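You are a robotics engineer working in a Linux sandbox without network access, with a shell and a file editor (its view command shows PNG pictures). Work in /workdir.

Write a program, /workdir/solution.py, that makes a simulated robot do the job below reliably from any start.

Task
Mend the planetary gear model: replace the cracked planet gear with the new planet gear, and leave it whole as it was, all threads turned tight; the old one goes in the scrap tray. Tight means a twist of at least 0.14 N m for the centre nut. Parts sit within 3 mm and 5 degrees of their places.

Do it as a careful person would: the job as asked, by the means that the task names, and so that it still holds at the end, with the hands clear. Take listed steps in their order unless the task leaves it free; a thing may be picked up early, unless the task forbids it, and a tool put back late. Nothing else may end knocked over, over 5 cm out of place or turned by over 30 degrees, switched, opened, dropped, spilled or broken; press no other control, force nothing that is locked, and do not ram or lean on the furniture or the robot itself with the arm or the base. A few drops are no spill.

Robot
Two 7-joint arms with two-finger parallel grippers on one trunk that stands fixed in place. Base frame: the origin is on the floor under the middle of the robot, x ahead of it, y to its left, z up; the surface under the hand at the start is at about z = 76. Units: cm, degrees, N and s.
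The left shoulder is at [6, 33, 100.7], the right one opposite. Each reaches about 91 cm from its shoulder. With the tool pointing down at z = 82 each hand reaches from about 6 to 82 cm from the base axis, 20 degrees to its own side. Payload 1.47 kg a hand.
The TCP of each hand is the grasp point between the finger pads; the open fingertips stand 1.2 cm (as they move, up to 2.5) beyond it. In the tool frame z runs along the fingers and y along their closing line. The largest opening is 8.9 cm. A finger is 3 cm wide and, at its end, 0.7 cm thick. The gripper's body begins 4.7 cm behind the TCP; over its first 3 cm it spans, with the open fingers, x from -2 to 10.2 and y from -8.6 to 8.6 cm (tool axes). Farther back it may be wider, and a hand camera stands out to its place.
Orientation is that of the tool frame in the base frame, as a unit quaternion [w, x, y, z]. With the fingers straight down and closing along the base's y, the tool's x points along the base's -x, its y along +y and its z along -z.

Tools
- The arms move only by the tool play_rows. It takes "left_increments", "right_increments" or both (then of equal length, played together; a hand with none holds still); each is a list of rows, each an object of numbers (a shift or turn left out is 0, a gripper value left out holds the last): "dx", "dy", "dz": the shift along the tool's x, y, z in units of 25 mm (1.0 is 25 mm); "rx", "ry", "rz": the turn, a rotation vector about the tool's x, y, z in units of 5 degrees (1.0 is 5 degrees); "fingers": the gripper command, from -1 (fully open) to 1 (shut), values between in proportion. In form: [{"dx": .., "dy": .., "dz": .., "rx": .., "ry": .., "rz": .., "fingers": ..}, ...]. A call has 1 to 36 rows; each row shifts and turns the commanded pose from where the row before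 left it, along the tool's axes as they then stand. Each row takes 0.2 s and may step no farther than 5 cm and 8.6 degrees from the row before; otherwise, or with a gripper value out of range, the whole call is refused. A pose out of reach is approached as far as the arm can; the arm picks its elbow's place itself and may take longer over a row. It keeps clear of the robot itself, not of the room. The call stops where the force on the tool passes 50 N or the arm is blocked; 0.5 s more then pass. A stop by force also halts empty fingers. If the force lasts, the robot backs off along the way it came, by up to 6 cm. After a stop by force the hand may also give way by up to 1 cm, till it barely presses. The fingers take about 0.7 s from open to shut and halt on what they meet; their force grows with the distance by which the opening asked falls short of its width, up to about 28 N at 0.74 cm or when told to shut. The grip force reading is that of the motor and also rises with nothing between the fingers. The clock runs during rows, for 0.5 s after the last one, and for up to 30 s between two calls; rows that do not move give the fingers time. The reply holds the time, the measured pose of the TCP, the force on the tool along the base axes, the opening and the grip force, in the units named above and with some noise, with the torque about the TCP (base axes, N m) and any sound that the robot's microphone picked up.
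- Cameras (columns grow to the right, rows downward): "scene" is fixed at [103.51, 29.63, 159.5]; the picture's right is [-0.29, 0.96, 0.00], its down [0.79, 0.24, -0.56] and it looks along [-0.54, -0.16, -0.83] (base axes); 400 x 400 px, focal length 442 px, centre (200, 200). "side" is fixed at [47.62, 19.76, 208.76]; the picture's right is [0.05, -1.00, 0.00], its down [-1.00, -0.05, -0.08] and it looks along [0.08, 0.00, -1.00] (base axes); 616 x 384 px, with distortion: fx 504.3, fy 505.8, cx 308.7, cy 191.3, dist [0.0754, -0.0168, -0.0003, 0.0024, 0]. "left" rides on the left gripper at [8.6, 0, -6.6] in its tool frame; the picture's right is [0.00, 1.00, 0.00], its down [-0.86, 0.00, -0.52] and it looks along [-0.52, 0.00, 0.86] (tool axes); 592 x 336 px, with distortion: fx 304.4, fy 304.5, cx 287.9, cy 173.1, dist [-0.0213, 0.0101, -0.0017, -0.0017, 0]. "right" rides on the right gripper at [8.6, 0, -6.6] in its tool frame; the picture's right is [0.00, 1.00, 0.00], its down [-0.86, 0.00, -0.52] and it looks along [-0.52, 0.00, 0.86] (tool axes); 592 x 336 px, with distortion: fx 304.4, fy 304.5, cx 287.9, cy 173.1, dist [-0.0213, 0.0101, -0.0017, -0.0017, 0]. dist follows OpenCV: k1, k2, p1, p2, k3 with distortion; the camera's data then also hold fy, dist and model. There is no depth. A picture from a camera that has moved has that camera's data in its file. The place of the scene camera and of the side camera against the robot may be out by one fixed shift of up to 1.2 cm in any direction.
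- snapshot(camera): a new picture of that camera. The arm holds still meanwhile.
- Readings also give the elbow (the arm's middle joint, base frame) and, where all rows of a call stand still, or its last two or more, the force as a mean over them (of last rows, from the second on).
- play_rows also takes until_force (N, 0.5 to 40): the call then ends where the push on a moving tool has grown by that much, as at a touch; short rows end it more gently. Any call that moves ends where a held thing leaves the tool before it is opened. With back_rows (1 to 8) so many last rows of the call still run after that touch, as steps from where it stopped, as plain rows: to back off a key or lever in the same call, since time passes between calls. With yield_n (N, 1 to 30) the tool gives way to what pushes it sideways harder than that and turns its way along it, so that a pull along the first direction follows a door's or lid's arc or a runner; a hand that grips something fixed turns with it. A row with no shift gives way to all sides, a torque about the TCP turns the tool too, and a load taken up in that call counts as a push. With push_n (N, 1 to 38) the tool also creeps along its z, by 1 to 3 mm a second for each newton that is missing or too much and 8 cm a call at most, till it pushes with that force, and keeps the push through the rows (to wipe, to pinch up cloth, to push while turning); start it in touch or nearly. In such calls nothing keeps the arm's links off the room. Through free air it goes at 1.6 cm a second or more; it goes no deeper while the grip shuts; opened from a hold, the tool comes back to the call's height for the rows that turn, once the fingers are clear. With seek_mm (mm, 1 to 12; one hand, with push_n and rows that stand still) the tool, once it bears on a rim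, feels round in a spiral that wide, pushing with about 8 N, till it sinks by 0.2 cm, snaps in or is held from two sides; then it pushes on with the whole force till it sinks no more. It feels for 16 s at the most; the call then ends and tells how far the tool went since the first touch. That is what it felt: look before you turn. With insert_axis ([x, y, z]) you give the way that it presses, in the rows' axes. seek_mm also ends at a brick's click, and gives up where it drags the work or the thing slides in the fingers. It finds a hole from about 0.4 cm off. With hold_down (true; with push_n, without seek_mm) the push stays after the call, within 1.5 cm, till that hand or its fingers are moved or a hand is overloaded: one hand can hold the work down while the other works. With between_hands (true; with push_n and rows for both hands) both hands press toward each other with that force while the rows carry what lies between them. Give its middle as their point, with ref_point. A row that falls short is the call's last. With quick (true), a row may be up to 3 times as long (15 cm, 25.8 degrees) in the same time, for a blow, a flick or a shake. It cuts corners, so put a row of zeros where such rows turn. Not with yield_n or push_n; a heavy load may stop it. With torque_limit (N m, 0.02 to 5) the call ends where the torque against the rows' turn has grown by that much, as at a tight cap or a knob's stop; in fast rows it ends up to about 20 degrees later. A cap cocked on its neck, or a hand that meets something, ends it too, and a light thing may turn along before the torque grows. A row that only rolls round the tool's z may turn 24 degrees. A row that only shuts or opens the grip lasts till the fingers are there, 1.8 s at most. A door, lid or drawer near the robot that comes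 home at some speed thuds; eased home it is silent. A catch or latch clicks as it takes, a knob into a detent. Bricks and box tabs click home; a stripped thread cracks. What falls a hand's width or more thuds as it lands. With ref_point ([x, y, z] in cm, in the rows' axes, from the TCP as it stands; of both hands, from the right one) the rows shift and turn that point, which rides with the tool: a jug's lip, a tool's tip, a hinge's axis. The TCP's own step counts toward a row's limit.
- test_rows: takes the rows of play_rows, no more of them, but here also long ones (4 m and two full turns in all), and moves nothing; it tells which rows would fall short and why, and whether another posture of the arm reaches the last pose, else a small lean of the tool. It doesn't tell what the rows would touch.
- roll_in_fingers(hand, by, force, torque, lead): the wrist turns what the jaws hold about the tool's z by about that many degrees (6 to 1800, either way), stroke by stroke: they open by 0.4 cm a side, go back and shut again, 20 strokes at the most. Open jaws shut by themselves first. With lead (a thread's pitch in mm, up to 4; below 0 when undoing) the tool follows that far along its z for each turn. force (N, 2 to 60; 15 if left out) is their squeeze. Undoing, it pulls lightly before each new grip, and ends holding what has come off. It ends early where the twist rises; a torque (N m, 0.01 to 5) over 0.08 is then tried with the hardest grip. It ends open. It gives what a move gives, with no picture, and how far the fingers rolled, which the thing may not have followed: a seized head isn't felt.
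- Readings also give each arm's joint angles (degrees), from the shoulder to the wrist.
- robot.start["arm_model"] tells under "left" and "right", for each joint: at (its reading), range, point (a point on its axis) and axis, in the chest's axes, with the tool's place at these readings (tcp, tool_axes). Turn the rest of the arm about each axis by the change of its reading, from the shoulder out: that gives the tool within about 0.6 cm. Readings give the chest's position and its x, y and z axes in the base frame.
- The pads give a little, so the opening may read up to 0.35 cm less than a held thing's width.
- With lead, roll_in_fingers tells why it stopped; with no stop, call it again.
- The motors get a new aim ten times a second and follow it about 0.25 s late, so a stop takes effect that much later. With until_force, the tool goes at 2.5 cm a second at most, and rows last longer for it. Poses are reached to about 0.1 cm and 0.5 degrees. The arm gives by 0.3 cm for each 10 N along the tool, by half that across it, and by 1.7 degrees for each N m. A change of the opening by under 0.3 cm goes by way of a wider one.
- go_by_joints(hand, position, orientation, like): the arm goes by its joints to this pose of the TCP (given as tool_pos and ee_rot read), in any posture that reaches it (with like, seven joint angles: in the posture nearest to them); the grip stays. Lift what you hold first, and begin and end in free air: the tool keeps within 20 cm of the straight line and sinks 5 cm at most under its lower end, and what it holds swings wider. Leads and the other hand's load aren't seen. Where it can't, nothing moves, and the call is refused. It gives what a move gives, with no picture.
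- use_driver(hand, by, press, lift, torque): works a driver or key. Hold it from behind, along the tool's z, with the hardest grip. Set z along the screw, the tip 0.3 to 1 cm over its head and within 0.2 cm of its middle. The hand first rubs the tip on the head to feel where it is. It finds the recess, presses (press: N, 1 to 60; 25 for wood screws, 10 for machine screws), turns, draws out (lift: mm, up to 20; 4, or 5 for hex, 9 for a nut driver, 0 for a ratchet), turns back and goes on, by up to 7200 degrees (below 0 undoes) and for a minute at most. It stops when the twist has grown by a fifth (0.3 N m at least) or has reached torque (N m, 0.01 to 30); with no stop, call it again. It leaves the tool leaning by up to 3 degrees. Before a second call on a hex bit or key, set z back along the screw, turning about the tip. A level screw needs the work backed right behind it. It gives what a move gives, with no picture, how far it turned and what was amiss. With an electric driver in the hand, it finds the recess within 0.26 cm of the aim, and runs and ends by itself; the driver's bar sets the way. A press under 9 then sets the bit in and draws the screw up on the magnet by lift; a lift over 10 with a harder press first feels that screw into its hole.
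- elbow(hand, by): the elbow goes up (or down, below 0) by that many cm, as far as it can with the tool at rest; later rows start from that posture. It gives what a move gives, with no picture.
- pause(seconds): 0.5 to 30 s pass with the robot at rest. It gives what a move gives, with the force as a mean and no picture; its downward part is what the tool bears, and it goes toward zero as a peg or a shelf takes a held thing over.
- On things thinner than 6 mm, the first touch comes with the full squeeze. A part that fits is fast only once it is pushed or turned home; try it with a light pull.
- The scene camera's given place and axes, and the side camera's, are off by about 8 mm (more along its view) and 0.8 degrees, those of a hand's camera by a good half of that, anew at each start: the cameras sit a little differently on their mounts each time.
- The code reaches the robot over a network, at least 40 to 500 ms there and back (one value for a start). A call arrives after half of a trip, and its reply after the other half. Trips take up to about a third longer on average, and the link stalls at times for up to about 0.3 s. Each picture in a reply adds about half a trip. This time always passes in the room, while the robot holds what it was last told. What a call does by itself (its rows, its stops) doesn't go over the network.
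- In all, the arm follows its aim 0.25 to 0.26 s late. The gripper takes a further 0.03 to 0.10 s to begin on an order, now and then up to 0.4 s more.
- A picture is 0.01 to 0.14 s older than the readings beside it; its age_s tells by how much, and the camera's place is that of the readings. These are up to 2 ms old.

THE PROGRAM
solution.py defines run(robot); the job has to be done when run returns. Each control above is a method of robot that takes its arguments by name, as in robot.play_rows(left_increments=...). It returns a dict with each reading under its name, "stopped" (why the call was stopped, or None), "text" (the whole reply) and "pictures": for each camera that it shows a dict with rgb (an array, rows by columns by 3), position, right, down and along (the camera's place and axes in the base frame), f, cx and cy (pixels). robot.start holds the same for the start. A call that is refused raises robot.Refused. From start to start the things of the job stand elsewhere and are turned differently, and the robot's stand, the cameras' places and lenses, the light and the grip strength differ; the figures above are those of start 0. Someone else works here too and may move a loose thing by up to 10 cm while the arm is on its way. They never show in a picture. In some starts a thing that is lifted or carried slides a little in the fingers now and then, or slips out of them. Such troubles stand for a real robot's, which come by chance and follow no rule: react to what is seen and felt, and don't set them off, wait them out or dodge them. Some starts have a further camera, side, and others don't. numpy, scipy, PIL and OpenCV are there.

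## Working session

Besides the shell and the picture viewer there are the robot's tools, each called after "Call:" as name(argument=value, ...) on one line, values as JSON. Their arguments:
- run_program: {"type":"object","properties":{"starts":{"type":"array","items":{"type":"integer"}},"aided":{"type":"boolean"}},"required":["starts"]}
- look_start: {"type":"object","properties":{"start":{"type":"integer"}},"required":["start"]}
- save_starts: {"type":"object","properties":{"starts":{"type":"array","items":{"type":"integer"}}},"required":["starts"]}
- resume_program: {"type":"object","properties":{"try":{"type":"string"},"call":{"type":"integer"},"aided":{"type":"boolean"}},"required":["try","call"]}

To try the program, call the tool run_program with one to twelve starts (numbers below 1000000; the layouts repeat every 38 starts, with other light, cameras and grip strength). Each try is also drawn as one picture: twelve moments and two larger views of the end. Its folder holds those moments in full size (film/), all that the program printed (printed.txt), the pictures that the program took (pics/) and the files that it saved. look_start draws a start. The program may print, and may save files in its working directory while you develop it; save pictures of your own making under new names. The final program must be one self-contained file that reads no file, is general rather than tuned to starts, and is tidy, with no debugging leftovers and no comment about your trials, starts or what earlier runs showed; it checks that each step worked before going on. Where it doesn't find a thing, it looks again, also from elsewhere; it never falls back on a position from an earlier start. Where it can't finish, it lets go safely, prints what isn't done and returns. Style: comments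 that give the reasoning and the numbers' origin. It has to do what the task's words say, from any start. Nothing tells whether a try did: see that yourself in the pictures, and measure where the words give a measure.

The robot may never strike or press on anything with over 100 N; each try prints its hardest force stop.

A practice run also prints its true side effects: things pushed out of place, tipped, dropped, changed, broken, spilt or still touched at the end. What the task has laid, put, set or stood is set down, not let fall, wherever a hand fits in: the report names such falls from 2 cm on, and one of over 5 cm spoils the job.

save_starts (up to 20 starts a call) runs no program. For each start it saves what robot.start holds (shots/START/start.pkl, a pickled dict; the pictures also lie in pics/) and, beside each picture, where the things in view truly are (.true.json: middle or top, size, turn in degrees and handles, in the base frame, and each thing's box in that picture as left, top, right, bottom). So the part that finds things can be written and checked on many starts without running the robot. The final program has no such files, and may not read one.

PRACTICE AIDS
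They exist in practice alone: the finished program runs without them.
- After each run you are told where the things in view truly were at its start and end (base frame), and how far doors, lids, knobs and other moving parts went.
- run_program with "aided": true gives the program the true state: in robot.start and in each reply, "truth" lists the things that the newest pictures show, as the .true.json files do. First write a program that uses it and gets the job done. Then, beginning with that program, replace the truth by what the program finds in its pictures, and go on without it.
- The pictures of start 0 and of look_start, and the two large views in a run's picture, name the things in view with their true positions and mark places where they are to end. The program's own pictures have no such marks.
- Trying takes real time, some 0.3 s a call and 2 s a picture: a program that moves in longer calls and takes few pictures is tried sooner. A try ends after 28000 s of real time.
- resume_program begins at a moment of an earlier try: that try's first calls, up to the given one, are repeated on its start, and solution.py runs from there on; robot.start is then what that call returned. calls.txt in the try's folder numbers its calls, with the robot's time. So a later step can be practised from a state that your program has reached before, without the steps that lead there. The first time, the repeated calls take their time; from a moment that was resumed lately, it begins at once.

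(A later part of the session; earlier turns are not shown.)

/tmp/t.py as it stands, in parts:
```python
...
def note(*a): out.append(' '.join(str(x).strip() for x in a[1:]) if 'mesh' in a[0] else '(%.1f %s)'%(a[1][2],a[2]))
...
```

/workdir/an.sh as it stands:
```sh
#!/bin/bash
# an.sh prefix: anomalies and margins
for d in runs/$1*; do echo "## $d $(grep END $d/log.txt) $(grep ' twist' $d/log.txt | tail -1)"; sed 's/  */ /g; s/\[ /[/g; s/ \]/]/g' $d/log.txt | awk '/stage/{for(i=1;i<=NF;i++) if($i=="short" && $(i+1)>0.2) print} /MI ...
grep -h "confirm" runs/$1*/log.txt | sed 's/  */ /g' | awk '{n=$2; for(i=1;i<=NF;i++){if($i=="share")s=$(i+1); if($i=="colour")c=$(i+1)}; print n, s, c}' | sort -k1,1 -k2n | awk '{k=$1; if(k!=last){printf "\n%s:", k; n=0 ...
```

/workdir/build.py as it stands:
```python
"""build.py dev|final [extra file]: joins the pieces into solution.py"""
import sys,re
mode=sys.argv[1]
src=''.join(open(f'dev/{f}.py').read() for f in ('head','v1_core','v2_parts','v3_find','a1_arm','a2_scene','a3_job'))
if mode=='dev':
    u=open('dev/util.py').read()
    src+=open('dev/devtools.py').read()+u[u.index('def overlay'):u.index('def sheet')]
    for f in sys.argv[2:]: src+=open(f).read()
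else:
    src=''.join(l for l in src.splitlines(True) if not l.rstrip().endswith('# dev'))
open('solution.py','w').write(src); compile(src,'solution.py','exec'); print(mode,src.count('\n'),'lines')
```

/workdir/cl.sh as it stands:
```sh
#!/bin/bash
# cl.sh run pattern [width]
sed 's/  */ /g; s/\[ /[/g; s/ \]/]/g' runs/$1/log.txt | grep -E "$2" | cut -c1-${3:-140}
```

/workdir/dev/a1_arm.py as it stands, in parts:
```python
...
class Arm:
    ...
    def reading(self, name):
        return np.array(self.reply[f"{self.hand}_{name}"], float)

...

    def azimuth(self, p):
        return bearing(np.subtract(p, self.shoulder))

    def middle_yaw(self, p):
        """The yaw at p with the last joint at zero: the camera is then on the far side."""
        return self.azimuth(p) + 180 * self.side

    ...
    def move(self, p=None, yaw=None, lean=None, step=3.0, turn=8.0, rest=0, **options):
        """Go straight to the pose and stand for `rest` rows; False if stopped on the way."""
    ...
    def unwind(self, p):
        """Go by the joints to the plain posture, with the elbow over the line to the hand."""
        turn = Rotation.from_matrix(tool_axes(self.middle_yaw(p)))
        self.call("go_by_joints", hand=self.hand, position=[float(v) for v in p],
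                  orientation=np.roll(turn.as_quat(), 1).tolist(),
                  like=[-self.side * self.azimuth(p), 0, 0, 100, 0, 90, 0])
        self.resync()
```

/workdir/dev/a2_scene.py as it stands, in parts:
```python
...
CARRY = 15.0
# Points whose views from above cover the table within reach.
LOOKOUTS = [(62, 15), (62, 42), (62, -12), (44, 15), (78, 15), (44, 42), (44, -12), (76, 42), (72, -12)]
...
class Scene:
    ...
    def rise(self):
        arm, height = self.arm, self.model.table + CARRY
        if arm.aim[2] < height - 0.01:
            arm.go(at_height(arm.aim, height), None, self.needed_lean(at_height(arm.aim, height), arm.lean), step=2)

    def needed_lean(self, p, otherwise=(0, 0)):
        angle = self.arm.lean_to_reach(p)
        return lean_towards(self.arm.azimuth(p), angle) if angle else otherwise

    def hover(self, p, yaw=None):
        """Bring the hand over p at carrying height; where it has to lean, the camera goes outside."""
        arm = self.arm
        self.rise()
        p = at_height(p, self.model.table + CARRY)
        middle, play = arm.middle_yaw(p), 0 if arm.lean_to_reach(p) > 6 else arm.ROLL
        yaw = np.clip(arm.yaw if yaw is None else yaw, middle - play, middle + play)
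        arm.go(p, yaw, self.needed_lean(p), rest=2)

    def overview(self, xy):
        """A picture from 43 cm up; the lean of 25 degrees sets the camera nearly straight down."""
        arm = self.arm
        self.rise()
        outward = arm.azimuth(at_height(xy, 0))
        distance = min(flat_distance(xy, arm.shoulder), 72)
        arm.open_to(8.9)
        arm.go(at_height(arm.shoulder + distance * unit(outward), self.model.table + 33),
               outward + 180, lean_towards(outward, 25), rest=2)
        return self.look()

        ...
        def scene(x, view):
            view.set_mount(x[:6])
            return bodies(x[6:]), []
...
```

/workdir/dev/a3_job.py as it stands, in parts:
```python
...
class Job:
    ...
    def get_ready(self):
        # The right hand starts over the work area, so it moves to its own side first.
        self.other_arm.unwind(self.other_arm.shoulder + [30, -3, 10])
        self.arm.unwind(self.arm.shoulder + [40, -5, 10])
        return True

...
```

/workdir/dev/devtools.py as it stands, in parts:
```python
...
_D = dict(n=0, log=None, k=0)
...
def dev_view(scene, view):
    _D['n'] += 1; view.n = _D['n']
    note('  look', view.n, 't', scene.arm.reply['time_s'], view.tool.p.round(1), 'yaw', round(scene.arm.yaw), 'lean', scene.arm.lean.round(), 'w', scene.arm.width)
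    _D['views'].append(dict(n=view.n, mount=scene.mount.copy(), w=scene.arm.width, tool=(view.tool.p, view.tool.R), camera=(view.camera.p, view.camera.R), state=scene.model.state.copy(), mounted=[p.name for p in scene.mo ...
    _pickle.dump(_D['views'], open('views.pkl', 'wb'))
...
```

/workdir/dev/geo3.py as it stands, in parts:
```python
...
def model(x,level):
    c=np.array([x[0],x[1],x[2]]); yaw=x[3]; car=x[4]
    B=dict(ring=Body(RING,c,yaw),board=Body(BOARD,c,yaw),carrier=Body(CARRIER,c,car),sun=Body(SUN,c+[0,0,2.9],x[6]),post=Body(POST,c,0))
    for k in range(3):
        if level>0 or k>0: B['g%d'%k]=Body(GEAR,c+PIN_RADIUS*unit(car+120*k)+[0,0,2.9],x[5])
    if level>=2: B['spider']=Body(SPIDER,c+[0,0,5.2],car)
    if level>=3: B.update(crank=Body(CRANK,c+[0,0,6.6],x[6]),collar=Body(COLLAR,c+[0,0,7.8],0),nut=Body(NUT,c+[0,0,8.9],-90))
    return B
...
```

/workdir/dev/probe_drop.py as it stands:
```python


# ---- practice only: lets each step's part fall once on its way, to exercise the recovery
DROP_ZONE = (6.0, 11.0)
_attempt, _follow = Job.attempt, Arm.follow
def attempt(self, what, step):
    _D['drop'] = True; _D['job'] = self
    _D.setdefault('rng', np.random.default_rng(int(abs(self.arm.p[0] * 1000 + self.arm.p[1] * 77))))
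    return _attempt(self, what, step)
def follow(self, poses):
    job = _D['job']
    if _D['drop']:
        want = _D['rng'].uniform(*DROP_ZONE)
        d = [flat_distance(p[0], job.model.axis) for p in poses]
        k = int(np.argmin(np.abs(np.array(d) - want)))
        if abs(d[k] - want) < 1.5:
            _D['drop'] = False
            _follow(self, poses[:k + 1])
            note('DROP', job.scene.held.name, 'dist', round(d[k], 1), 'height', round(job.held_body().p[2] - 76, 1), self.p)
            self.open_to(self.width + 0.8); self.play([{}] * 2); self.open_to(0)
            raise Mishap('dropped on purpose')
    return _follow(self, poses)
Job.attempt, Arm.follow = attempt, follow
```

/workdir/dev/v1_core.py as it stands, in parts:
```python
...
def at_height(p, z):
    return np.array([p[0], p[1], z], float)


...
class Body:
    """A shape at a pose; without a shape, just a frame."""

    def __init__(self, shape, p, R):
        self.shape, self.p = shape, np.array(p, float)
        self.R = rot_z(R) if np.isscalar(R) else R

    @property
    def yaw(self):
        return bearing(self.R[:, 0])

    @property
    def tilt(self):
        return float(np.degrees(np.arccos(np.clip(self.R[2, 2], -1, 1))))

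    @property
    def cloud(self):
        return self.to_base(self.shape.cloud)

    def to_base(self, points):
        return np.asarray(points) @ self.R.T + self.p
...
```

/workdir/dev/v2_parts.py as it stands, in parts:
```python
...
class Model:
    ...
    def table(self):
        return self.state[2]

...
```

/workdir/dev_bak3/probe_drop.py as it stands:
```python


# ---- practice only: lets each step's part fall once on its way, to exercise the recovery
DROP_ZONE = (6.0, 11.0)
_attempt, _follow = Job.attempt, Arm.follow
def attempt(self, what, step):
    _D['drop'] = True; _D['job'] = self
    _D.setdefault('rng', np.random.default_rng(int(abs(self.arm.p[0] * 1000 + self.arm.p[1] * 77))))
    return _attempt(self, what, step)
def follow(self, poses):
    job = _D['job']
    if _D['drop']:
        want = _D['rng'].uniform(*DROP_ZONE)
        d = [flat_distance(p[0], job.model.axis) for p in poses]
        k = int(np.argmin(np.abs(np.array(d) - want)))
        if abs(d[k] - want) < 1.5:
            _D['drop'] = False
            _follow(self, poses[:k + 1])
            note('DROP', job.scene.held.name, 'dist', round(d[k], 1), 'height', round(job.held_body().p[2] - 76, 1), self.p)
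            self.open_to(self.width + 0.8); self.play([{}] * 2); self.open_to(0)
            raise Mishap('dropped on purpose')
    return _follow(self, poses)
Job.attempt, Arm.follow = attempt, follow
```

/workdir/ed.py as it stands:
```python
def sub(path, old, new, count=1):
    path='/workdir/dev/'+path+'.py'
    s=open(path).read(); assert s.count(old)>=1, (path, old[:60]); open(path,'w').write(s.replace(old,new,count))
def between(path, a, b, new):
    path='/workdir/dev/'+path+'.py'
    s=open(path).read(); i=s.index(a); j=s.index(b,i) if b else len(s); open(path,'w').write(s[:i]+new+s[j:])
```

Call:
resume_program(try="029_start7", call=276)

```text
start 7: the program ran to its end; ended at 598 s after 0 calls; force stops 0; side effects: none; picture: runs/030_start7/film.png
truly, at the start (base frame, cm): planet carrier middle [61.8, 16.0, 80.3], turned -90.0 degrees; sun gear middle [61.8, 16.0, 81.3], turned -90.0 degrees; planet gear middle [60.4, 0.3, 77.2], turned -144.0 degrees; planet gear middle [64.7, 17.7, 80.0], turned -42.0 degrees; planet gear middle [58.9, 17.7, 80.1], turned 174.0 degrees; three-armed spider middle [61.8, 15.2, 81.7], turned -90.0 degrees; sun crank middle [63.8, 14.8, 84.2], turned -30.0 degrees; crank collar middle [61.8, 16.0, 84.3], turned -90.0 degrees; centre nut middle [61.8, 16.0, 85.6], turned -90.0 degrees; cracked planet gear middle [61.8, 12.6, 80.0], turned 102.0 degrees; scrap tray top [69.7, 38.8, 76.4], turned -75.0 degrees; planetary gear board middle [61.0, 16.0, 81.0], turned -90.0 degrees; scrap tray middle [69.7, 38.8, 77.5], turned -75.0 degrees; dust cloth middle [51.2, -30.1, 76.1]
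truly, at the end (base frame, cm): planet carrier middle [61.6, 16.2, 80.3], turned -90.0 degrees; sun gear middle [61.6, 16.2, 81.3], turned -89.0 degrees; planet gear middle [60.4, 0.3, 77.2], turned -144.0 degrees; planet gear middle [64.5, 17.9, 80.0], turned -42.0 degrees; planet gear middle [58.6, 17.9, 80.1], turned 174.0 degrees; three-armed spider middle [61.5, 15.4, 81.7], turned -90.0 degrees; sun crank middle [63.6, 15.1, 84.2], turned -29.0 degrees; crank collar middle [64.8, 6.5, 78.6], turned -80.0 degrees; centre nut middle [48.3, 26.1, 76.7], turned 136.0 degrees; cracked planet gear middle [61.6, 12.9, 80.0], turned 102.0 degrees; scrap tray top [69.7, 38.8, 76.4], turned -75.0 degrees; planetary gear board middle [60.8, 16.2, 81.0], turned -89.0 degrees; cam model middle [98.8, -2.0, 91.0], turned -90.0 degrees; dust cloth middle [51.2, -30.1, 76.1]; scrap tray middle [69.7, 38.8, 77.5], turned -75.0 degrees
time_s: 597.4
left_tool_pos: [65.02, 1.28, 91.01]
left_ee_rot: [0.001, 0.835, -0.55, 0.0]
left_force: [0.1, 0.9, 0.4]
left_moment: [0.0, -0.05, 0.0]
left_grip_width: 8.9
left_grip_force: 0.0
left_joint angles: [175.7, -74.5, -89.2, 56.7, -77.3, 99.2, -13.2]
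left_elbow: [34.67, 30.07, 108.5]
left hand out of reach, approached as far as the arm can: row 11 (row 11: joint 1 at its end (1 is at the shoulder); short by 0.3 cm and 5.0 degrees)
right_tool_pos: [35.99, -36.02, 110.7]
right_ee_rot: [-0.001, 0.999, -0.05, 0.0]
right_force: [0.7, -0.5, 0.2]
right_moment: [0.01, 0.03, -0.01]
right_grip_width: 8.9
right_grip_force: 0.1
right_joint angles: [-5.8, -33.5, 0.0, 124.2, 0.1, 89.3, -0.1]
right_elbow: [-5.66, -31.79, 128.05]
left joints allow a turn about the tool's z of: [160.0, -180.0]
chest position: [0.0, -0.01, 100.68]
chest axes: [[1.0, 0.0, 0.0], [0.0, 1.0, 0.0], [0.0, 0.0, 1.0]]
```

```bash
cd /workdir; python - <<'E'
from ed import *
sub('devtools',"'w', scene.arm.width)\n    _D['views']","'w', scene.arm.width, 'J', scene.arm.reading('joint angles').round().astype(int), 'stray', round(scene.arm.stray))\n    _D['views']")
sub('a1_arm','''    def azimuth(self, p):''','''    @property
    def stray(self):
        """How far the first joint is from the plain posture, in which it points at the hand."""
        return abs(self.reading("joint angles")[0] + self.side * self.azimuth(self.p))

    def azimuth(self, p):''')
sub('a2_scene','''        self.rise()
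        outward = arm.azimuth(at_height(xy, 0))
''','''        self.rise()
        self.straighten()
        outward = arm.azimuth(at_height(xy, 0))
''')
sub('a2_scene','''    def overview(self, xy):''','''    def straighten(self):
        """The arm picks its elbow's place itself, and may in time wind its first joint to the end."""
        arm = self.arm
        if arm.stray > 75:
            note("   straighten", arm.reading("joint angles"))  # dev
            # A move by the joints may sink by 5 cm.
            high = at_height(arm.aim, max(arm.aim[2], self.model.table + CARRY + 8))
            arm.go(high, None, self.needed_lean(high))
            arm.unwind(arm.shoulder + HOME)

    def overview(self, xy):''')
sub('a2_scene','''# Points whose views''','''# From the shoulder to a place in free air, 35 cm over the table.
HOME = np.array([40, -5, 10])
# Points whose views''')
sub('a3_job',"self.arm.unwind(self.arm.shoulder + [40, -5, 10])","self.arm.unwind(self.arm.shoulder + HOME)")
E
python build.py dev
```

```text
dev 2016 lines
```

Call:
run_program(starts=[45,39,41,40])

```text
start 45: the program ran to its end; ended at 1299 s after 725 calls; force stops 0; side effects: none; picture: runs/031_start45/film.png
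truly, at the start (base frame, cm): planet carrier middle [61.8, 16.0, 80.3], turned -90.0 degrees; sun gear middle [61.8, 16.0, 81.3], turned -90.0 degrees; planet gear middle [60.4, 0.3, 77.2], turned -144.0 degrees; planet gear middle [64.7, 17.7, 80.0], turned -42.0 degrees; planet gear middle [58.9, 17.7, 80.1], turned 174.0 degrees; three-armed spider middle [61.8, 15.1, 81.7], turned -90.0 degrees; sun crank middle [63.8, 14.8, 84.2], turned -30.0 degrees; crank collar middle [61.8, 16.0, 84.3], turned -90.0 degrees; centre nut middle [61.8, 16.0, 85.6], turned -90.0 degrees; cracked planet gear middle [61.8, 12.6, 80.0], turned 102.0 degrees; scrap tray top [69.7, 38.8, 76.4], turned -75.0 degrees; planetary gear board middle [61.0, 16.0, 81.0], turned -90.0 degrees
truly, at the end (base frame, cm): planet carrier middle [61.8, 16.0, 80.3], turned -90.0 degrees; sun gear middle [61.8, 16.0, 81.3], turned -91.0 degrees; planet gear middle [61.8, 12.6, 80.0], turned 151.0 degrees; planet gear middle [64.8, 17.7, 80.0], turned -42.0 degrees; planet gear middle [58.9, 17.7, 80.1], turned 174.0 degrees; three-armed spider middle [61.8, 15.1, 81.7], turned -90.0 degrees; sun crank middle [63.9, 14.8, 84.2], turned -31.0 degrees; centre nut middle [61.8, 16.0, 85.6], turned 27.0 degrees; cracked planet gear middle [69.8, 38.9, 77.5], turned 106.0 degrees; scrap tray top [69.7, 38.8, 76.4], turned -75.0 degrees; scrap tray middle [69.7, 38.8, 77.5], turned -75.0 degrees; planetary gear board middle [61.0, 16.0, 81.0], turned -90.0 degrees; dust cloth middle [51.2, -30.2, 76.1]
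While putting the spider on: the spider has slid in the fingers; trying again.
While putting the sun crank on: the left hand was stopped; trying again.
While screwing the nut on: the centre nut has slid in the fingers; trying again.
The gear model is mended.

start 39: the program ran to its end; ended at 1085 s after 647 calls; force stops 0; side effects: none; picture: runs/031_start39/film.png
truly, at the start (base frame, cm): planet carrier middle [71.8, 16.0, 80.3], turned -90.0 degrees; sun gear middle [71.8, 16.0, 81.3], turned -90.0 degrees; planet gear middle [70.8, -12.3, 77.2], turned 156.0 degrees; planet gear middle [74.7, 17.7, 80.0], turned -42.0 degrees; planet gear middle [68.9, 17.7, 80.1], turned 174.0 degrees; three-armed spider middle [71.8, 15.2, 81.7], turned -90.0 degrees; sun crank middle [73.8, 14.8, 84.2], turned -30.0 degrees; crank collar middle [71.8, 16.0, 84.3], turned -90.0 degrees; centre nut middle [71.8, 16.0, 85.6], turned -90.0 degrees; cracked planet gear middle [71.8, 12.6, 80.0], turned 102.0 degrees; scrap tray top [74.6, 37.0, 76.4], turned -90.0 degrees; dust cloth middle [61.2, -30.1, 76.1]
truly, at the end (base frame, cm): planet carrier middle [71.8, 16.0, 80.3], turned -90.0 degrees; sun gear middle [71.8, 16.0, 81.3], turned -92.0 degrees; planet gear middle [71.8, 12.6, 80.0], turned 80.0 degrees; planet gear middle [74.7, 17.6, 80.0], turned -40.0 degrees; planet gear middle [68.9, 17.7, 80.1], turned 176.0 degrees; three-armed spider middle [71.8, 15.1, 81.7], turned -91.0 degrees; sun crank middle [73.8, 14.7, 84.2], turned -32.0 degrees; crank collar middle [71.8, 16.0, 84.3], turned -86.0 degrees; centre nut middle [71.8, 16.0, 85.6], turned -81.0 degrees; cracked planet gear middle [74.8, 37.0, 77.5], turned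 104.0 degrees; scrap tray top [74.6, 37.0, 76.4], turned -90.0 degrees; scrap tray middle [74.6, 37.0, 77.5], turned -90.0 degrees; planetary gear board middle [71.0, 16.0, 81.0], turned -89.0 degrees; dust cloth middle [61.2, -30.1, 76.1]
truly, parts that move: cam crank turns from 0 (shut) to 360 (open) degrees: -0 at the start, -0 to -0 on the way, -0 at the end; cam follower slides from -40 (shut) to 12 (open) mm: -0.6 at the start, -0.6 to -0.6 on the way, -0.6 at the end
While putting the new planet gear on: the new planet gear needs another grip; trying again.
While putting the new planet gear on: the fingers missed the new planet gear; trying again.
The gear model is mended.

start 41: the program ran to its end; ended at 1112 s after 657 calls; force stops 0; side effects: none; picture: runs/031_start41/film.png
truly, at the start (base frame, cm): planet carrier middle [66.8, 21.0, 80.3], turned -90.0 degrees; sun gear middle [66.8, 21.0, 81.3], turned -90.0 degrees; planet gear middle [75.8, -3.7, 77.2], turned -51.0 degrees; planet gear middle [69.7, 22.7, 80.0], turned -42.0 degrees; planet gear middle [63.9, 22.7, 80.1], turned 174.0 degrees; three-armed spider middle [66.8, 20.1, 81.7], turned -90.0 degrees; sun crank middle [68.8, 19.8, 84.2], turned -30.0 degrees; crank collar middle [66.8, 21.0, 84.3], turned -90.0 degrees; centre nut middle [66.8, 21.0, 85.6], turned -90.0 degrees; cracked planet gear middle [66.8, 17.6, 80.0], turned 102.0 degrees; scrap tray top [74.0, 44.5, 76.4], turned -64.0 degrees; planetary gear board middle [66.0, 21.0, 81.0], turned -90.0 degrees
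truly, at the end (base frame, cm): planet carrier middle [66.9, 21.0, 80.3], turned -92.0 degrees; sun gear middle [66.9, 21.0, 81.3], turned -93.0 degrees; planet gear middle [66.8, 17.6, 80.0], turned -137.0 degrees; planet gear middle [69.9, 22.6, 80.0], turned -41.0 degrees; planet gear middle [64.0, 22.8, 80.1], turned 175.0 degrees; three-armed spider middle [66.9, 20.2, 81.7], turned -92.0 degrees; sun crank middle [68.9, 19.7, 84.2], turned -33.0 degrees; centre nut middle [66.9, 21.0, 85.6], turned -92.0 degrees; cracked planet gear middle [74.0, 44.5, 77.5], turned 110.0 degrees; scrap tray top [74.0, 44.5, 76.4], turned -64.0 degrees; scrap tray middle [74.0, 44.5, 77.5], turned -64.0 degrees; planetary gear board middle [66.1, 21.0, 81.0], turned -90.0 degrees; dust cloth middle [56.2, -25.2, 76.1]
While taking the spider off: the part has left the fingers; trying again.
While putting the new planet gear on: the new planet gear needs another grip; trying again.
The gear model is mended.

start 40: the program ran to its end; ended at 1267 s after 672 calls; force stops 0; side effects: none; picture: runs/031_start40/film.png
truly, at the start (base frame, cm): planet carrier middle [61.8, 26.0, 80.3], turned -90.0 degrees; sun gear middle [61.8, 26.0, 81.3], turned -90.0 degrees; planet gear middle [70.6, 10.5, 77.2], turned -146.0 degrees; planet gear middle [64.7, 27.7, 80.0], turned -42.0 degrees; planet gear middle [58.9, 27.7, 80.1], turned 174.0 degrees; three-armed spider middle [61.8, 25.1, 81.7], turned -90.0 degrees; sun crank middle [63.8, 24.8, 84.2], turned -30.0 degrees; crank collar middle [61.8, 26.0, 84.3], turned -90.0 degrees; centre nut middle [61.8, 26.0, 85.6], turned -90.0 degrees; cracked planet gear middle [61.8, 22.6, 80.0], turned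 102.0 degrees; scrap tray top [77.4, 38.7, 76.4], turned -83.0 degrees; planetary gear board middle [61.0, 26.0, 81.0], turned -90.0 degrees; dust cloth middle [51.2, -20.2, 76.1]
truly, at the end (base frame, cm): planet carrier middle [61.9, 26.0, 80.3], turned -91.0 degrees; sun gear middle [61.9, 26.0, 81.3], turned -91.0 degrees; planet gear middle [61.8, 22.6, 80.0], turned 149.0 degrees; planet gear middle [64.9, 27.6, 80.0], turned -44.0 degrees; planet gear middle [59.0, 27.7, 80.1], turned 173.0 degrees; three-armed spider middle [61.9, 25.1, 81.7], turned -91.0 degrees; sun crank middle [63.9, 24.7, 84.2], turned -31.0 degrees; crank collar middle [61.9, 26.0, 84.3], turned -93.0 degrees; centre nut middle [61.9, 26.0, 85.6], turned 30.0 degrees; cracked planet gear middle [76.4, 38.6, 77.5], turned 102.0 degrees; scrap tray top [77.4, 38.7, 76.4], turned -83.0 degrees; scrap tray middle [77.4, 38.7, 77.5], turned -83.0 degrees; planetary gear board middle [61.1, 26.0, 81.0], turned -91.0 degrees; dust cloth middle [51.2, -20.2, 76.1]; cam model middle [98.8, 8.0, 91.0], turned -90.0 degrees
truly, parts that move: cam crank turns from 0 (shut) to 360 (open) degrees: -0 at the start, -0 to -0 on the way, -0 at the end; cam follower slides from -40 (shut) to 12 (open) mm: -0.6 at the start, -0.6 to -0.6 on the way, -0.6 at the end
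While putting the spider on: the fingers missed the spider; trying again.
While screwing the nut on: the centre nut has slid in the fingers; trying again.
The gear model is mended.
```

```bash
cd /workdir; for d in runs/031*; do echo $d; grep -o "stray [0-9]*" $d/log.txt | awk '{printf "%s ", $2}'; echo; grep straighten $d/log.txt; done; ./an.sh 031 200
```

```text
runs/031_start39
5 2 12 5 2 9 9 12 5 1 5 4 3 6 3 13 23 9 4 4 11 8 3 2 1 9 4 5 11 7 12 4 3 2 2 4 2 2 1 2 5 7 2 9 9 10 10 9 10 17 17 13 6 6 6 19 13 13 10 9 22 17 15 8 7 18 11 13 3 8 6 16 5 
runs/031_start40
6 1 17 6 5 16 10 8 4 1 4 1 2 1 1 30 31 53 44 44 58 64 130 130 72 61 131 136 139 160 3 2 12 4 4 12 15 7 8 24 25 25 34 27 27 39 30 28 30 31 31 32 41 37 30 30 39 49 41 37 38 45 72 53 26 9 16 15 7 21 8 20 6 
   straighten [ 155.6  -61.7 -129.3   46.5  -44.4   79.8   10.8]
runs/031_start41
5 2 18 7 4 15 9 12 5 2 5 3 2 5 3 19 32 36 23 22 30 43 25 24 35 39 23 25 43 14 14 31 21 70 32 23 15 14 24 46 13 14 26 49 34 32 20 20 22 36 15 17 25 25 25 36 36 33 22 23 35 28 26 21 22 34 39 34 35 16 10 29 12 
runs/031_start45
5 4 22 10 1 13 6 13 4 3 5 6 4 7 6 23 31 44 34 34 18 45 34 31 33 50 38 37 68 32 61 37 26 23 22 28 39 20 19 16 16 17 17 16 16 13 13 10 5 6 13 13 13 13 5 4 9 4 2 15 38 20 23 22 33 15 16 27 27 33 45 44 44 129 118 129 142 129 141 1 4 
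   straighten [ 136.   -57.2 -110.6   72.4  -52.5   83.   -16.8]
## runs/031_start39 END t 1085.2 cpu 125 pictures 73    twist 157.5 0.243
MISHAP putting the new planet gear on the new planet gear needs another grip
MISHAP putting the new planet gear on the fingers missed the new planet gear
 STOP 1026.4 stopped in row 21 (left hand): the torque grew by the amount asked; the commanded pose is now the measured one [] [71.82 15.96 87.63] w 2.61
## runs/031_start40 END t 1266.9 cpu 128 pictures 73    twist 145.0 0.284
MISHAP putting the spider on the fingers missed the spider
MISHAP screwing the nut on the centre nut has slid in the fingers
 STOP 1150.0 stopped in row 21 (left hand): the torque grew by the amount asked; the commanded pose is now the measured one [] [61.73 26. 87.65] w 2.59
## runs/031_start41 END t 1112.4 cpu 148 pictures 73    twist 144.4 0.235
 STOP 401.1 stopped in row 2 (left hand): the held thing left the tool; the commanded pose is now the measured one [] [66.93 2.19 79.46] w 0.01
MISHAP taking the spider off the part has left the fingers
 examined spider [66.9 4.5 77.] [66.94 3.6 75.96] tilt 0 score 0.85
MISHAP putting the new planet gear on the new planet gear needs another grip
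 stage spider 1 [0. 0. 0.] short 0.25 off(tool) [-0.02 -0.01] F [4.4 -0.9 -1.9]
 STOP 1025.5 stopped in row 21 (left hand): the torque grew by the amount asked; the commanded pose is now the measured one [] [66.7 21.05 87.57] w 2.6
## runs/031_start45 END t 1299.1 cpu 164 pictures 81    twist 143.4 0.269
MISHAP putting the spider on the spider has slid in the fingers
 STOP 687.0 stopped in row 7 (left hand): the held thing left the tool; the commanded pose is now the measured one [] [52.91 4.01 82.04] w 0.0
MISHAP putting the sun crank on the left hand was stopped
 examined sun crank [52.6 0.2 77.] [50.76 1.56 75.98] tilt 1 score 0.9
MISHAP screwing the nut on the centre nut has slid in the fingers
 STOP 1183.7 stopped in row 21 (left hand): the torque grew by the amount asked; the commanded pose is now the measured one [] [61.84 15.98 87.56] w 2.6

centre: 0.73/0.82 0.74/0.81 0.75/0.82 0.76/0.8 0.76/0.83 0.77/0.83
cracked: 0.77/0.97 0.79/1.0 0.8/1.0 0.81/0.97 0.81/1.0 0.83/0.96
crank: 0.73/0.92 0.82/0.95 0.83/0.91 0.83/0.93 0.83/0.95 0.83/0.96
gear: 0.66/0.89 0.71/0.82 0.72/0.82 0.72/0.84 0.74/0.86 0.75/0.81
new: 0.81/1.0 0.82/0.99 0.82/1.0 0.82/1.0 0.82/1.0 0.83/1.0
scrap: 0.56/0.87 0.57/0.87 0.61/0.92 0.67/0.87 0.68/0.92 0.79/0.9
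spider: 0.69/1.0 0.69/1.0 0.69/1.0 0.7/1.0 0.7/1.0 0.73/1.0
sun: 0.67/0.98 0.71/1.0 0.72/1.0 0.73/1.0 0.76/0.98 0.77/1.0
```

```bash
cd /workdir; ./cl.sh 031_start40 "look|=====|straighten" 140 | sed -n '16,42p' | sed 's/ w [0-9.]*//'; echo; ./cl.sh 031_start45 "look|=====|straighten|MISHAP" 140 | tail -24| sed 's/ w [0-9.]*//'
```

```text
===== taking the centre nut off t 115.0
 look 14 t 120.8 [52.8 27.2 108.9] yaw 173 lean [-3. -25.] J [8 -20 -1 126 0 49 0] stray 1
 look 15 t 125.0 [61.9 26.1 90.9] yaw 173 lean [0. 0.] J [8 20 -1 100 1 59 -1] stray 1
 look 16 t 299.4 [61.8 26. 88.4] yaw 333 lean [0. 0.] J [37 26 -35 102 17 58 149] stray 30
 look 17 t 317.0 [48.4 16.8 91.1] yaw 315 lean [0. 0.] J [51 1 -31 126 1 54 156] stray 31
===== taking the crank collar off t 317.0
 look 18 t 325.1 [53. 27.1 109.] yaw 173 lean [-3. -25.] J [60 -29 -44 124 -29 55 21] stray 53
 look 19 t 329.7 [62. 26.1 91.] yaw 173 lean [0. 0.] J [51 32 -54 98 28 65 -18] stray 44
 look 20 t 348.0 [61.7 26. 86.5] yaw 178 lean [-0. -0.] J [51 35 -53 102 32 60 -16] stray 44
 look 21 t 366.1 [51.2 12. 91.] yaw 178 lean [0. 0.] J [83 18 -62 115 19 58 10] stray 58
===== taking the sun crank off t 366.1
 look 22 t 371.6 [52.6 27.1 109.] yaw 173 lean [-3. -25.] J [72 -36 -50 124 -39 60 28] stray 64
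 look 23 t 375.9 [61.6 26. 91.1] yaw 173 lean [0. 0.] J [137 -36 -118 99 -34 67 22] stray 130
 look 24 t 402.3 [61.8 26.1 85.3] yaw 150 lean [-0. -0.] J [137 -43 -118 101 -42 63 4] stray 130
 look 25 t 420.1 [44.6 27.3 91.] yaw 149 lean [0. 0.] J [81 -30 -67 137 -33 60 4] stray 72
===== taking the spider off t 420.1
 look 26 t 425.8 [52.6 27.4 109.2] yaw 173 lean [-3. -25.] J [68 -34 -48 124 -36 58 27] stray 61
 look 27 t 430.3 [61.6 26.2 91.] yaw 173 lean [0. 0.] J [138 -34 -120 99 -32 66 21] stray 131
 look 28 t 448.4 [61.8 24.7 83.5] yaw 180 lean [-0. -0.] J [144 -39 -127 102 -37 57 33] stray 136
 look 29 t 465.4 [61.3 8.2 91.] yaw 181 lean [0. 0.] J [164 -43 -122 85 -38 73 46] stray 139
===== scrapping the cracked gear t 465.4
 look 30 t 470.2 [77.6 38.7 90.8] yaw 181 lean [0. -6.] J [156 -62 -129 46 -44 80 11] stray 160
 straighten [155.6 -61.7 -129.3 46.5 -44.4 79.8 10.8]
 look 31 t 480.6 [60.7 32.4 109.3] yaw 179 lean [-0. -25.] J [4 -6 -3 112 -1 49 1] stray 3
 look 32 t 485.0 [61.9 22.6 91.2] yaw 179 lean [0. 0.] J [9 21 2 99 -1 60 11] stray 2
 look 33 t 506.9 [61.7 22.6 82.6] yaw 90 lean [-0. -0.] J [-1 28 13 104 -9 48 -73] stray 12
 look 34 t 517.0 [76.3 38.6 83.9] yaw 90 lean [-0. -0.] J [-9 59 10 50 -8 72 -91] stray 4

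 look 63 t 770.5 [61.8 16.1 89.3] yaw 150 lean [-0. -0.] J [40 28 -28 95 15 61 -24] stray 23
 look 64 t 797.3 [61.9 16. 90.9] yaw 149 lean [0. 0.] J [39 27 -27 93 14 63 -23] stray 22
===== putting the crank collar on t 797.3
 look 65 t 808.3 [58.9 22.8 108.8] yaw 169 lean [-5. -25.] J [44 -8 -31 114 -6 48 4] stray 33
 look 66 t 812.4 [73.6 26.3 91.] yaw 169 lean [0. 0.] J [21 52 -30 55 24 79 -15] stray 15
 look 67 t 823.3 [73.5 26.2 78.6] yaw 165 lean [-0. -0.] J [22 58 -28 65 26 64 -22] stray 16
 look 68 t 829.8 [61.9 16.1 89.2] yaw 167 lean [0. 0.] J [44 30 -34 94 19 62 -9] stray 27
 look 69 t 847.4 [61.8 16. 91.] yaw 166 lean [0. 0.] J [44 28 -34 93 17 64 -7] stray 27
===== screwing the nut on t 847.4
 look 70 t 853.1 [46.2 23.1 109.] yaw 166 lean [-6. -24.] J [47 -36 -26 134 -23 56 19] stray 33
 look 71 t 857.0 [48.2 26.1 91.] yaw 166 lean [0. 0.] J [54 -5 -44 131 -5 53 0] stray 45
 look 72 t 873.1 [48.4 26.2 78.7] yaw 137 lean [-0. -0.] J [53 15 -43 137 19 33 -47] stray 44
 look 73 t 880.7 [61.9 16.1 89.3] yaw 276 lean [0. 0.] J [61 40 -58 93 36 68 91] stray 44
MISHAP screwing the nut on the centre nut has slid in the fingers
 look 74 t 902.6 [46.9 15. 109.] yaw 156 lean [-10. -23.] J [153 35 -140 129 32 57 -24] stray 129
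 look 75 t 906.5 [48.4 6.7 91.] yaw 156 lean [0. 0.] J [150 -21 -112 115 -23 59 25] stray 118
 look 76 t 922.6 [48.4 6.9 78.7] yaw 156 lean [-0. -0.] J [161 -34 -127 120 -39 45 35] stray 129
 look 77 t 929.2 [61.7 16. 89.3] yaw 268 lean [-0. 0.] J [159 -34 -133 94 -27 64 122] stray 142
 look 78 t 1275.3 [61.8 16. 91.] yaw 143 lean [0. 0.] J [146 -50 -106 91 -49 77 9] stray 129
===== checking that the cracked gear is still in the tray t 1275.3
 look 79 t 1280.7 [69.7 38.6 91.] yaw 143 lean [0. 0.] J [136 -57 -111 72 -52 83 -17] stray 141
 straighten [136. -57.2 -110.6 72.4 -52.5 83. -16.8]
 look 80 t 1290.1 [56.8 28.2 109.1] yaw 175 lean [-2. -25.] J [6 -13 -1 119 0 49 0] stray 1
 look 81 t 1294.7 [69.7 38.8 91.1] yaw 175 lean [0. 0.] J [-1 36 -6 75 4 68 -13] stray 4
```

```bash
cd /workdir; python - <<'E'
from ed import *
between('a2_scene','    def straighten(self):','    def overview(self, xy):','''    def straighten(self):
        """Undo the elbow's swing, which builds up with the hand's turns until a joint runs out."""
        arm, home = self.arm, self.arm.shoulder + HOME
        if arm.stray > 25:
            note("   straighten", arm.reading("joint angles"))  # dev
            # A move by the joints may swing wide and sink by 5 cm, so the hand gets clear first.
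            high = at_height(arm.aim, max(arm.aim[2], self.model.table + CARRY + 8))
            arm.go(high, None, self.needed_lean(high))
            arm.move(home, arm.middle_yaw(home), (0, 0))
            arm.unwind(home)

''')
E
python build.py dev dev/probe_drop.py
```

```text
dev 2040 lines
```

Call:
run_program(starts=[7,42,43])

```text
start 7: the program ran to its end; ended at 2231 s after 781 calls; force stops 1, the hardest at 54 N; side effects: none; picture: runs/032_start7/film.png
truly, at the start (base frame, cm): planet carrier middle [61.8, 16.0, 80.3], turned -90.0 degrees; sun gear middle [61.8, 16.0, 81.3], turned -90.0 degrees; planet gear middle [60.4, 0.3, 77.2], turned -144.0 degrees; planet gear middle [64.7, 17.7, 80.0], turned -42.0 degrees; planet gear middle [58.9, 17.7, 80.1], turned 174.0 degrees; three-armed spider middle [61.8, 15.2, 81.7], turned -90.0 degrees; sun crank middle [63.8, 14.8, 84.2], turned -30.0 degrees; crank collar middle [61.8, 16.0, 84.3], turned -90.0 degrees; centre nut middle [61.8, 16.0, 85.6], turned -90.0 degrees; cracked planet gear middle [61.8, 12.6, 80.0], turned 102.0 degrees; scrap tray top [69.7, 38.8, 76.4], turned -75.0 degrees; planetary gear board middle [61.0, 16.0, 81.0], turned -90.0 degrees; scrap tray middle [69.7, 38.8, 77.5], turned -75.0 degrees; dust cloth middle [51.2, -30.1, 76.1]
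truly, at the end (base frame, cm): planet carrier middle [61.5, 20.7, 80.3], turned 28.0 degrees; sun gear middle [61.5, 20.7, 81.3], turned 70.0 degrees; planet gear middle [60.4, 0.3, 77.2], turned -144.0 degrees; planet gear middle [58.6, 22.5, 80.1], turned 68.0 degrees; planet gear middle [61.4, 17.3, 80.1], turned -101.0 degrees; three-armed spider middle [45.4, 15.7, 76.5], turned 134.0 degrees; sun crank middle [52.5, -1.7, 77.7], turned 106.0 degrees; crank collar middle [64.6, 3.5, 76.5], turned 105.0 degrees; centre nut middle [48.2, 26.0, 76.7], turned 149.0 degrees; cracked planet gear middle [64.5, 22.3, 80.1], turned 91.0 degrees; scrap tray top [69.7, 38.8, 76.4], turned -75.0 degrees; planetary gear board middle [60.7, 20.6, 81.0], turned -86.0 degrees; scrap tray middle [69.7, 38.8, 77.5], turned -75.0 degrees; dust cloth middle [51.2, -30.1, 76.1]
While taking the centre nut off: dropped on purpose; trying again.
While taking the crank collar off: dropped on purpose; trying again.
While taking the sun crank off: dropped on purpose; trying again.
While taking the spider off: dropped on purpose; trying again.
While taking the spider off: the left hand was stopped; trying again.
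While taking the spider off: the left hand was stopped; trying again.
While scrapping the cracked gear: dropped on purpose; trying again.
While scrapping the cracked gear: the left hand was stopped; trying again.
While scrapping the cracked gear: the left hand was stopped; trying again.
While scrapping the cracked gear: the left hand was stopped; trying again.
While scrapping the cracked gear: the left hand was stopped; trying again.
While scrapping the cracked gear: the left hand was stopped; trying again.
While scrapping the cracked gear: the left hand was stopped; trying again.
While scrapping the cracked gear: the left hand was stopped; trying again.
While scrapping the cracked gear: the left hand was stopped; trying again.
While scrapping the cracked gear: the left hand was stopped; trying again.
While scrapping the cracked gear: the left hand was stopped; trying again.
While scrapping the cracked gear: the left hand was stopped; trying again.
Stopped because scrapping the cracked gear did not succeed. Not done: scrapping the cracked gear; putting the new planet gear on; putting the spider on; putting the sun crank on; putting the crank collar on; screwing the nut on; checking that the cracked gear is still in the tray.

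start 42: the program ran to its end; ended at 626 s after 304 calls; force stops 12, the hardest at 75 N; side effects: planet nut on the floor; planet board was pushed out of place; picture: runs/032_start42/film.png
truly, at the start (base frame, cm): planet carrier middle [66.8, 21.0, 80.3], turned -90.0 degrees; sun gear middle [66.8, 21.0, 81.3], turned -90.0 degrees; planet gear middle [55.9, 2.6, 77.2], turned -27.0 degrees; planet gear middle [69.7, 22.7, 80.0], turned -42.0 degrees; planet gear middle [63.9, 22.7, 80.1], turned 174.0 degrees; three-armed spider middle [66.8, 20.1, 81.7], turned -90.0 degrees; sun crank middle [68.8, 19.8, 84.2], turned -30.0 degrees; crank collar middle [66.8, 21.0, 84.3], turned -90.0 degrees; centre nut middle [66.8, 21.0, 85.6], turned -90.0 degrees; cracked planet gear middle [66.8, 17.6, 80.0], turned 102.0 degrees; scrap tray top [66.9, 44.0, 76.4], turned -120.0 degrees; dust cloth middle [56.2, -25.2, 76.1]
truly, at the end (base frame, cm): planet carrier middle [53.1, 21.5, 80.3], turned -90.0 degrees; sun gear middle [53.0, 21.5, 81.3], turned -89.0 degrees; planet gear middle [55.9, 2.6, 77.2], turned -27.0 degrees; planet gear middle [56.0, 23.2, 80.0], turned -41.0 degrees; planet gear middle [50.1, 23.2, 80.1], turned 174.0 degrees; three-armed spider middle [53.1, 20.7, 81.7], turned -90.0 degrees; sun crank middle [55.1, 20.4, 84.2], turned -29.0 degrees; crank collar middle [42.3, 12.1, 76.5], turned 128.0 degrees; centre nut middle [-4.9, 29.4, 0.7], turned 159.0 degrees; cracked planet gear middle [53.1, 18.1, 80.0], turned 102.0 degrees; scrap tray top [66.9, 44.0, 76.4], turned -120.0 degrees; planetary gear board middle [52.2, 21.5, 81.0], turned -90.0 degrees; scrap tray middle [66.9, 44.0, 77.5], turned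 -120.0 degrees; dust cloth middle [56.2, -25.2, 76.1]
While taking the centre nut off: dropped on purpose; trying again.
While taking the crank collar off: dropped on purpose; trying again.
While taking the sun crank off: dropped on purpose; trying again.
While taking the sun crank off: the left hand was stopped; trying again.
While taking the sun crank off: the left hand was stopped; trying again.
While taking the sun crank off: the left hand was stopped; trying again.
While taking the sun crank off: the left hand was stopped; trying again.
While taking the sun crank off: the left hand was stopped; trying again.
While taking the sun crank off: the left hand was stopped; trying again.
While taking the sun crank off: the left hand was stopped; trying again.
While taking the sun crank off: the left hand was stopped; trying again.
While taking the sun crank off: the left hand was stopped; trying again.
While taking the sun crank off: the left hand was stopped; trying again.
While taking the sun crank off: the left hand was stopped; trying again.
Stopped because taking the sun crank off did not succeed. Not done: taking the sun crank off; taking the spider off; scrapping the cracked gear; putting the new planet gear on; putting the spider on; putting the sun crank on; putting the crank collar on; screwing the nut on; checking that the cracked gear is still in the tray.

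start 43: the program ran to its end; ended at 3890 s after 1836 calls; force stops 0; side effects: none; picture: runs/032_start43/film.png
truly, at the start (base frame, cm): planet carrier middle [66.8, 16.0, 80.3], turned -90.0 degrees; sun gear middle [66.8, 16.0, 81.3], turned -90.0 degrees; planet gear middle [63.1, -9.5, 77.2], turned -61.0 degrees; planet gear middle [69.7, 17.7, 80.0], turned -42.0 degrees; planet gear middle [63.9, 17.7, 80.1], turned 174.0 degrees; three-armed spider middle [66.8, 15.1, 81.7], turned -90.0 degrees; sun crank middle [68.8, 14.8, 84.2], turned -30.0 degrees; crank collar middle [66.8, 16.0, 84.3], turned -90.0 degrees; centre nut middle [66.8, 16.0, 85.6], turned -90.0 degrees; cracked planet gear middle [66.8, 12.6, 80.0], turned 102.0 degrees; scrap tray top [73.0, 36.3, 76.4], turned -70.0 degrees; dust cloth middle [56.2, -30.2, 76.1]; planetary gear board middle [66.0, 16.0, 81.0], turned -90.0 degrees
truly, at the end (base frame, cm): 
truly, parts that move: cam crank turns from 0 (shut) to 360 (open) degrees: -0 at the start, -0 to -0 on the way, -0 at the end; cam follower slides from -40 (shut) to 12 (open) mm: -0.6 at the start, -0.6 to -0.6 on the way, -0.6 at the end
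While taking the centre nut off: dropped on purpose; trying again.
While taking the crank collar off: dropped on purpose; trying again.
While taking the sun crank off: dropped on purpose; trying again.
While taking the spider off: dropped on purpose; trying again.
While scrapping the cracked gear: dropped on purpose; trying again.
While putting the new planet gear on: dropped on purpose; trying again.
While putting the new planet gear on: the new planet gear has slid in the fingers; trying again.
While putting the new planet gear on: the new planet gear has slid in the fingers; trying again.
While putting the new planet gear on: the new planet gear has slid in the fingers; trying again.
While putting the spider on: dropped on purpose; trying again.
While putting the sun crank on: the sun crank needs another grip; trying again.
While putting the sun crank on: dropped on purpose; trying again.
While putting the crank collar on: dropped on purpose; trying again.
While screwing the nut on: dropped on purpose; trying again.
While screwing the nut on: the nut's thread does not catch; trying again.
While screwing the nut on: the nut's thread does not catch; trying again.
While screwing the nut on: the nut's thread does not catch; trying again.
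While screwing the nut on: the nut's thread does not catch; trying again.
While screwing the nut on: the nut's thread does not catch; trying again.
While screwing the nut on: the nut's thread does not catch; trying again.
While screwing the nut on: the centre nut has slid in the fingers; trying again.
While screwing the nut on: the nut does not come tight; trying again.
While screwing the nut on: the nut's thread does not catch; trying again.
Stopped because screwing the nut on did not succeed. Not done: screwing the nut on; checking that the cracked gear is still in the tray.
```

```bash
cd /workdir; ./cl.sh 032_start42 "." 300 | sed -n '/taking the sun crank off t/,$p' | grep -v "^ fit" | sed 's/ w [0-9.]* J/ J/' | head -44
```

```text
===== taking the sun crank off t 531.7
 look 36 t 545.1 [57.8 22.8 108.9] yaw 169 lean [-5. -25.] J [36 -10 -23 116 -6 48 4] stray 25
 look 37 t 549.1 [66.8 21.4 90.9] yaw 169 lean [0. 0.] J [27 34 -22 82 13 67 -8] stray 16
 model [66.62 21.09 75.99 -89.85 0.04 -0.24 60.03 0.72] [0.77 0.92 0.79 0.86 0.71 0.69 0.9 0.96 0.9 0.68]
 confirm sun crank [66.63 21.09 82.62] -30.1 tilt 2.9 share 0.79 colour 0.98
 pose cost 19
 pose cost 19
 settled 5 [-0. -0.02 0.07]
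grip [66.63 21.06 85.39] 150 [-0. -0.] w 2.46 2.43 F [-0.7 -0.5 0.5]
 look 38 t 571.1 [66.6 21.1 85.4] yaw 150 lean [-0. -0.] J [26 36 -19 87 13 59 -26] stray 14
 grasp [-0.01 0.02 2.78] share 0.84 tilt 4.1 off axis [0.01 0.04 -0.05]
 pose cost 0
 park [51.6 21. 76.] 150 [-2. -4.]
 carry 17.0 4 [14 14 13 8 8 6 5]
DROP sun crank dist 10.5 height 6.5 [56.97 21.76 85.25]
MISHAP taking the sun crank off dropped on purpose
 pose cost 0
 park [51.6 21. 76.] 150 [-2. -4.]
 carry 7.0 2 [8 6 6]
 STOP 585.9 stopped in row 8 (left hand): the force on the tool passed its limit at 53 N (the readings are from after the ['stops so far: 1, the hardest at 53 N'] [52.26 21.88 84.66] w 2.43
MISHAP taking the sun crank off the left hand was stopped
 pose cost 0
 park [51.6 21. 76.] 150 [-2. -4.]
 carry 3.0 5 [6 4]
 STOP 588.8 stopped in row 3 (left hand): the force on the tool passed its limit at 57 N (the readings are from after the ['stops so far: 2, the hardest at 57 N'] [52.4 21.84 84.71] w 2.43
MISHAP taking the sun crank off the left hand was stopped
 pose cost 0
 park [51.6 21. 76.] 150 [-2. -4.]
 carry 3.0 5 [6 4]
 STOP 592.0 stopped in row 3 (left hand): the force on the tool passed its limit at 66 N (the readings are from after the ['stops so far: 3, the hardest at 66 N'] [52.42 21.86 84.71] w 2.43
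MISHAP taking the sun crank off the left hand was stopped
 pose cost 0
 park [51.6 21. 76.] 150 [-2. -4.]
 carry 3.0 6 [6 4]
 STOP 595.0 stopped in row 3 (left hand): the force on the tool passed its limit at 66 N (the readings are from after the ['stops so far: 4, the hardest at 66 N'] [52.43 21.87 84.71] w 2.43
MISHAP taking the sun crank off the left hand was stopped
 pose cost 0
 park [51.6 21. 76.] 150 [-2. -4.]
 carry 3.0 6 [6 4]
 STOP 598.0 stopped in row 3 (left hand): the force on the tool passed its limit at 58 N (the readings are from after the ['stops so far: 5, the hardest at 66 N'] [52.43 21.88 84.69] w 2.43
MISHAP taking the sun crank off the left hand was stopped
 pose cost 0
 park [51.6 21. 76.] 150 [-2. -4.]
 carry 3.0 6 [6 4]
```

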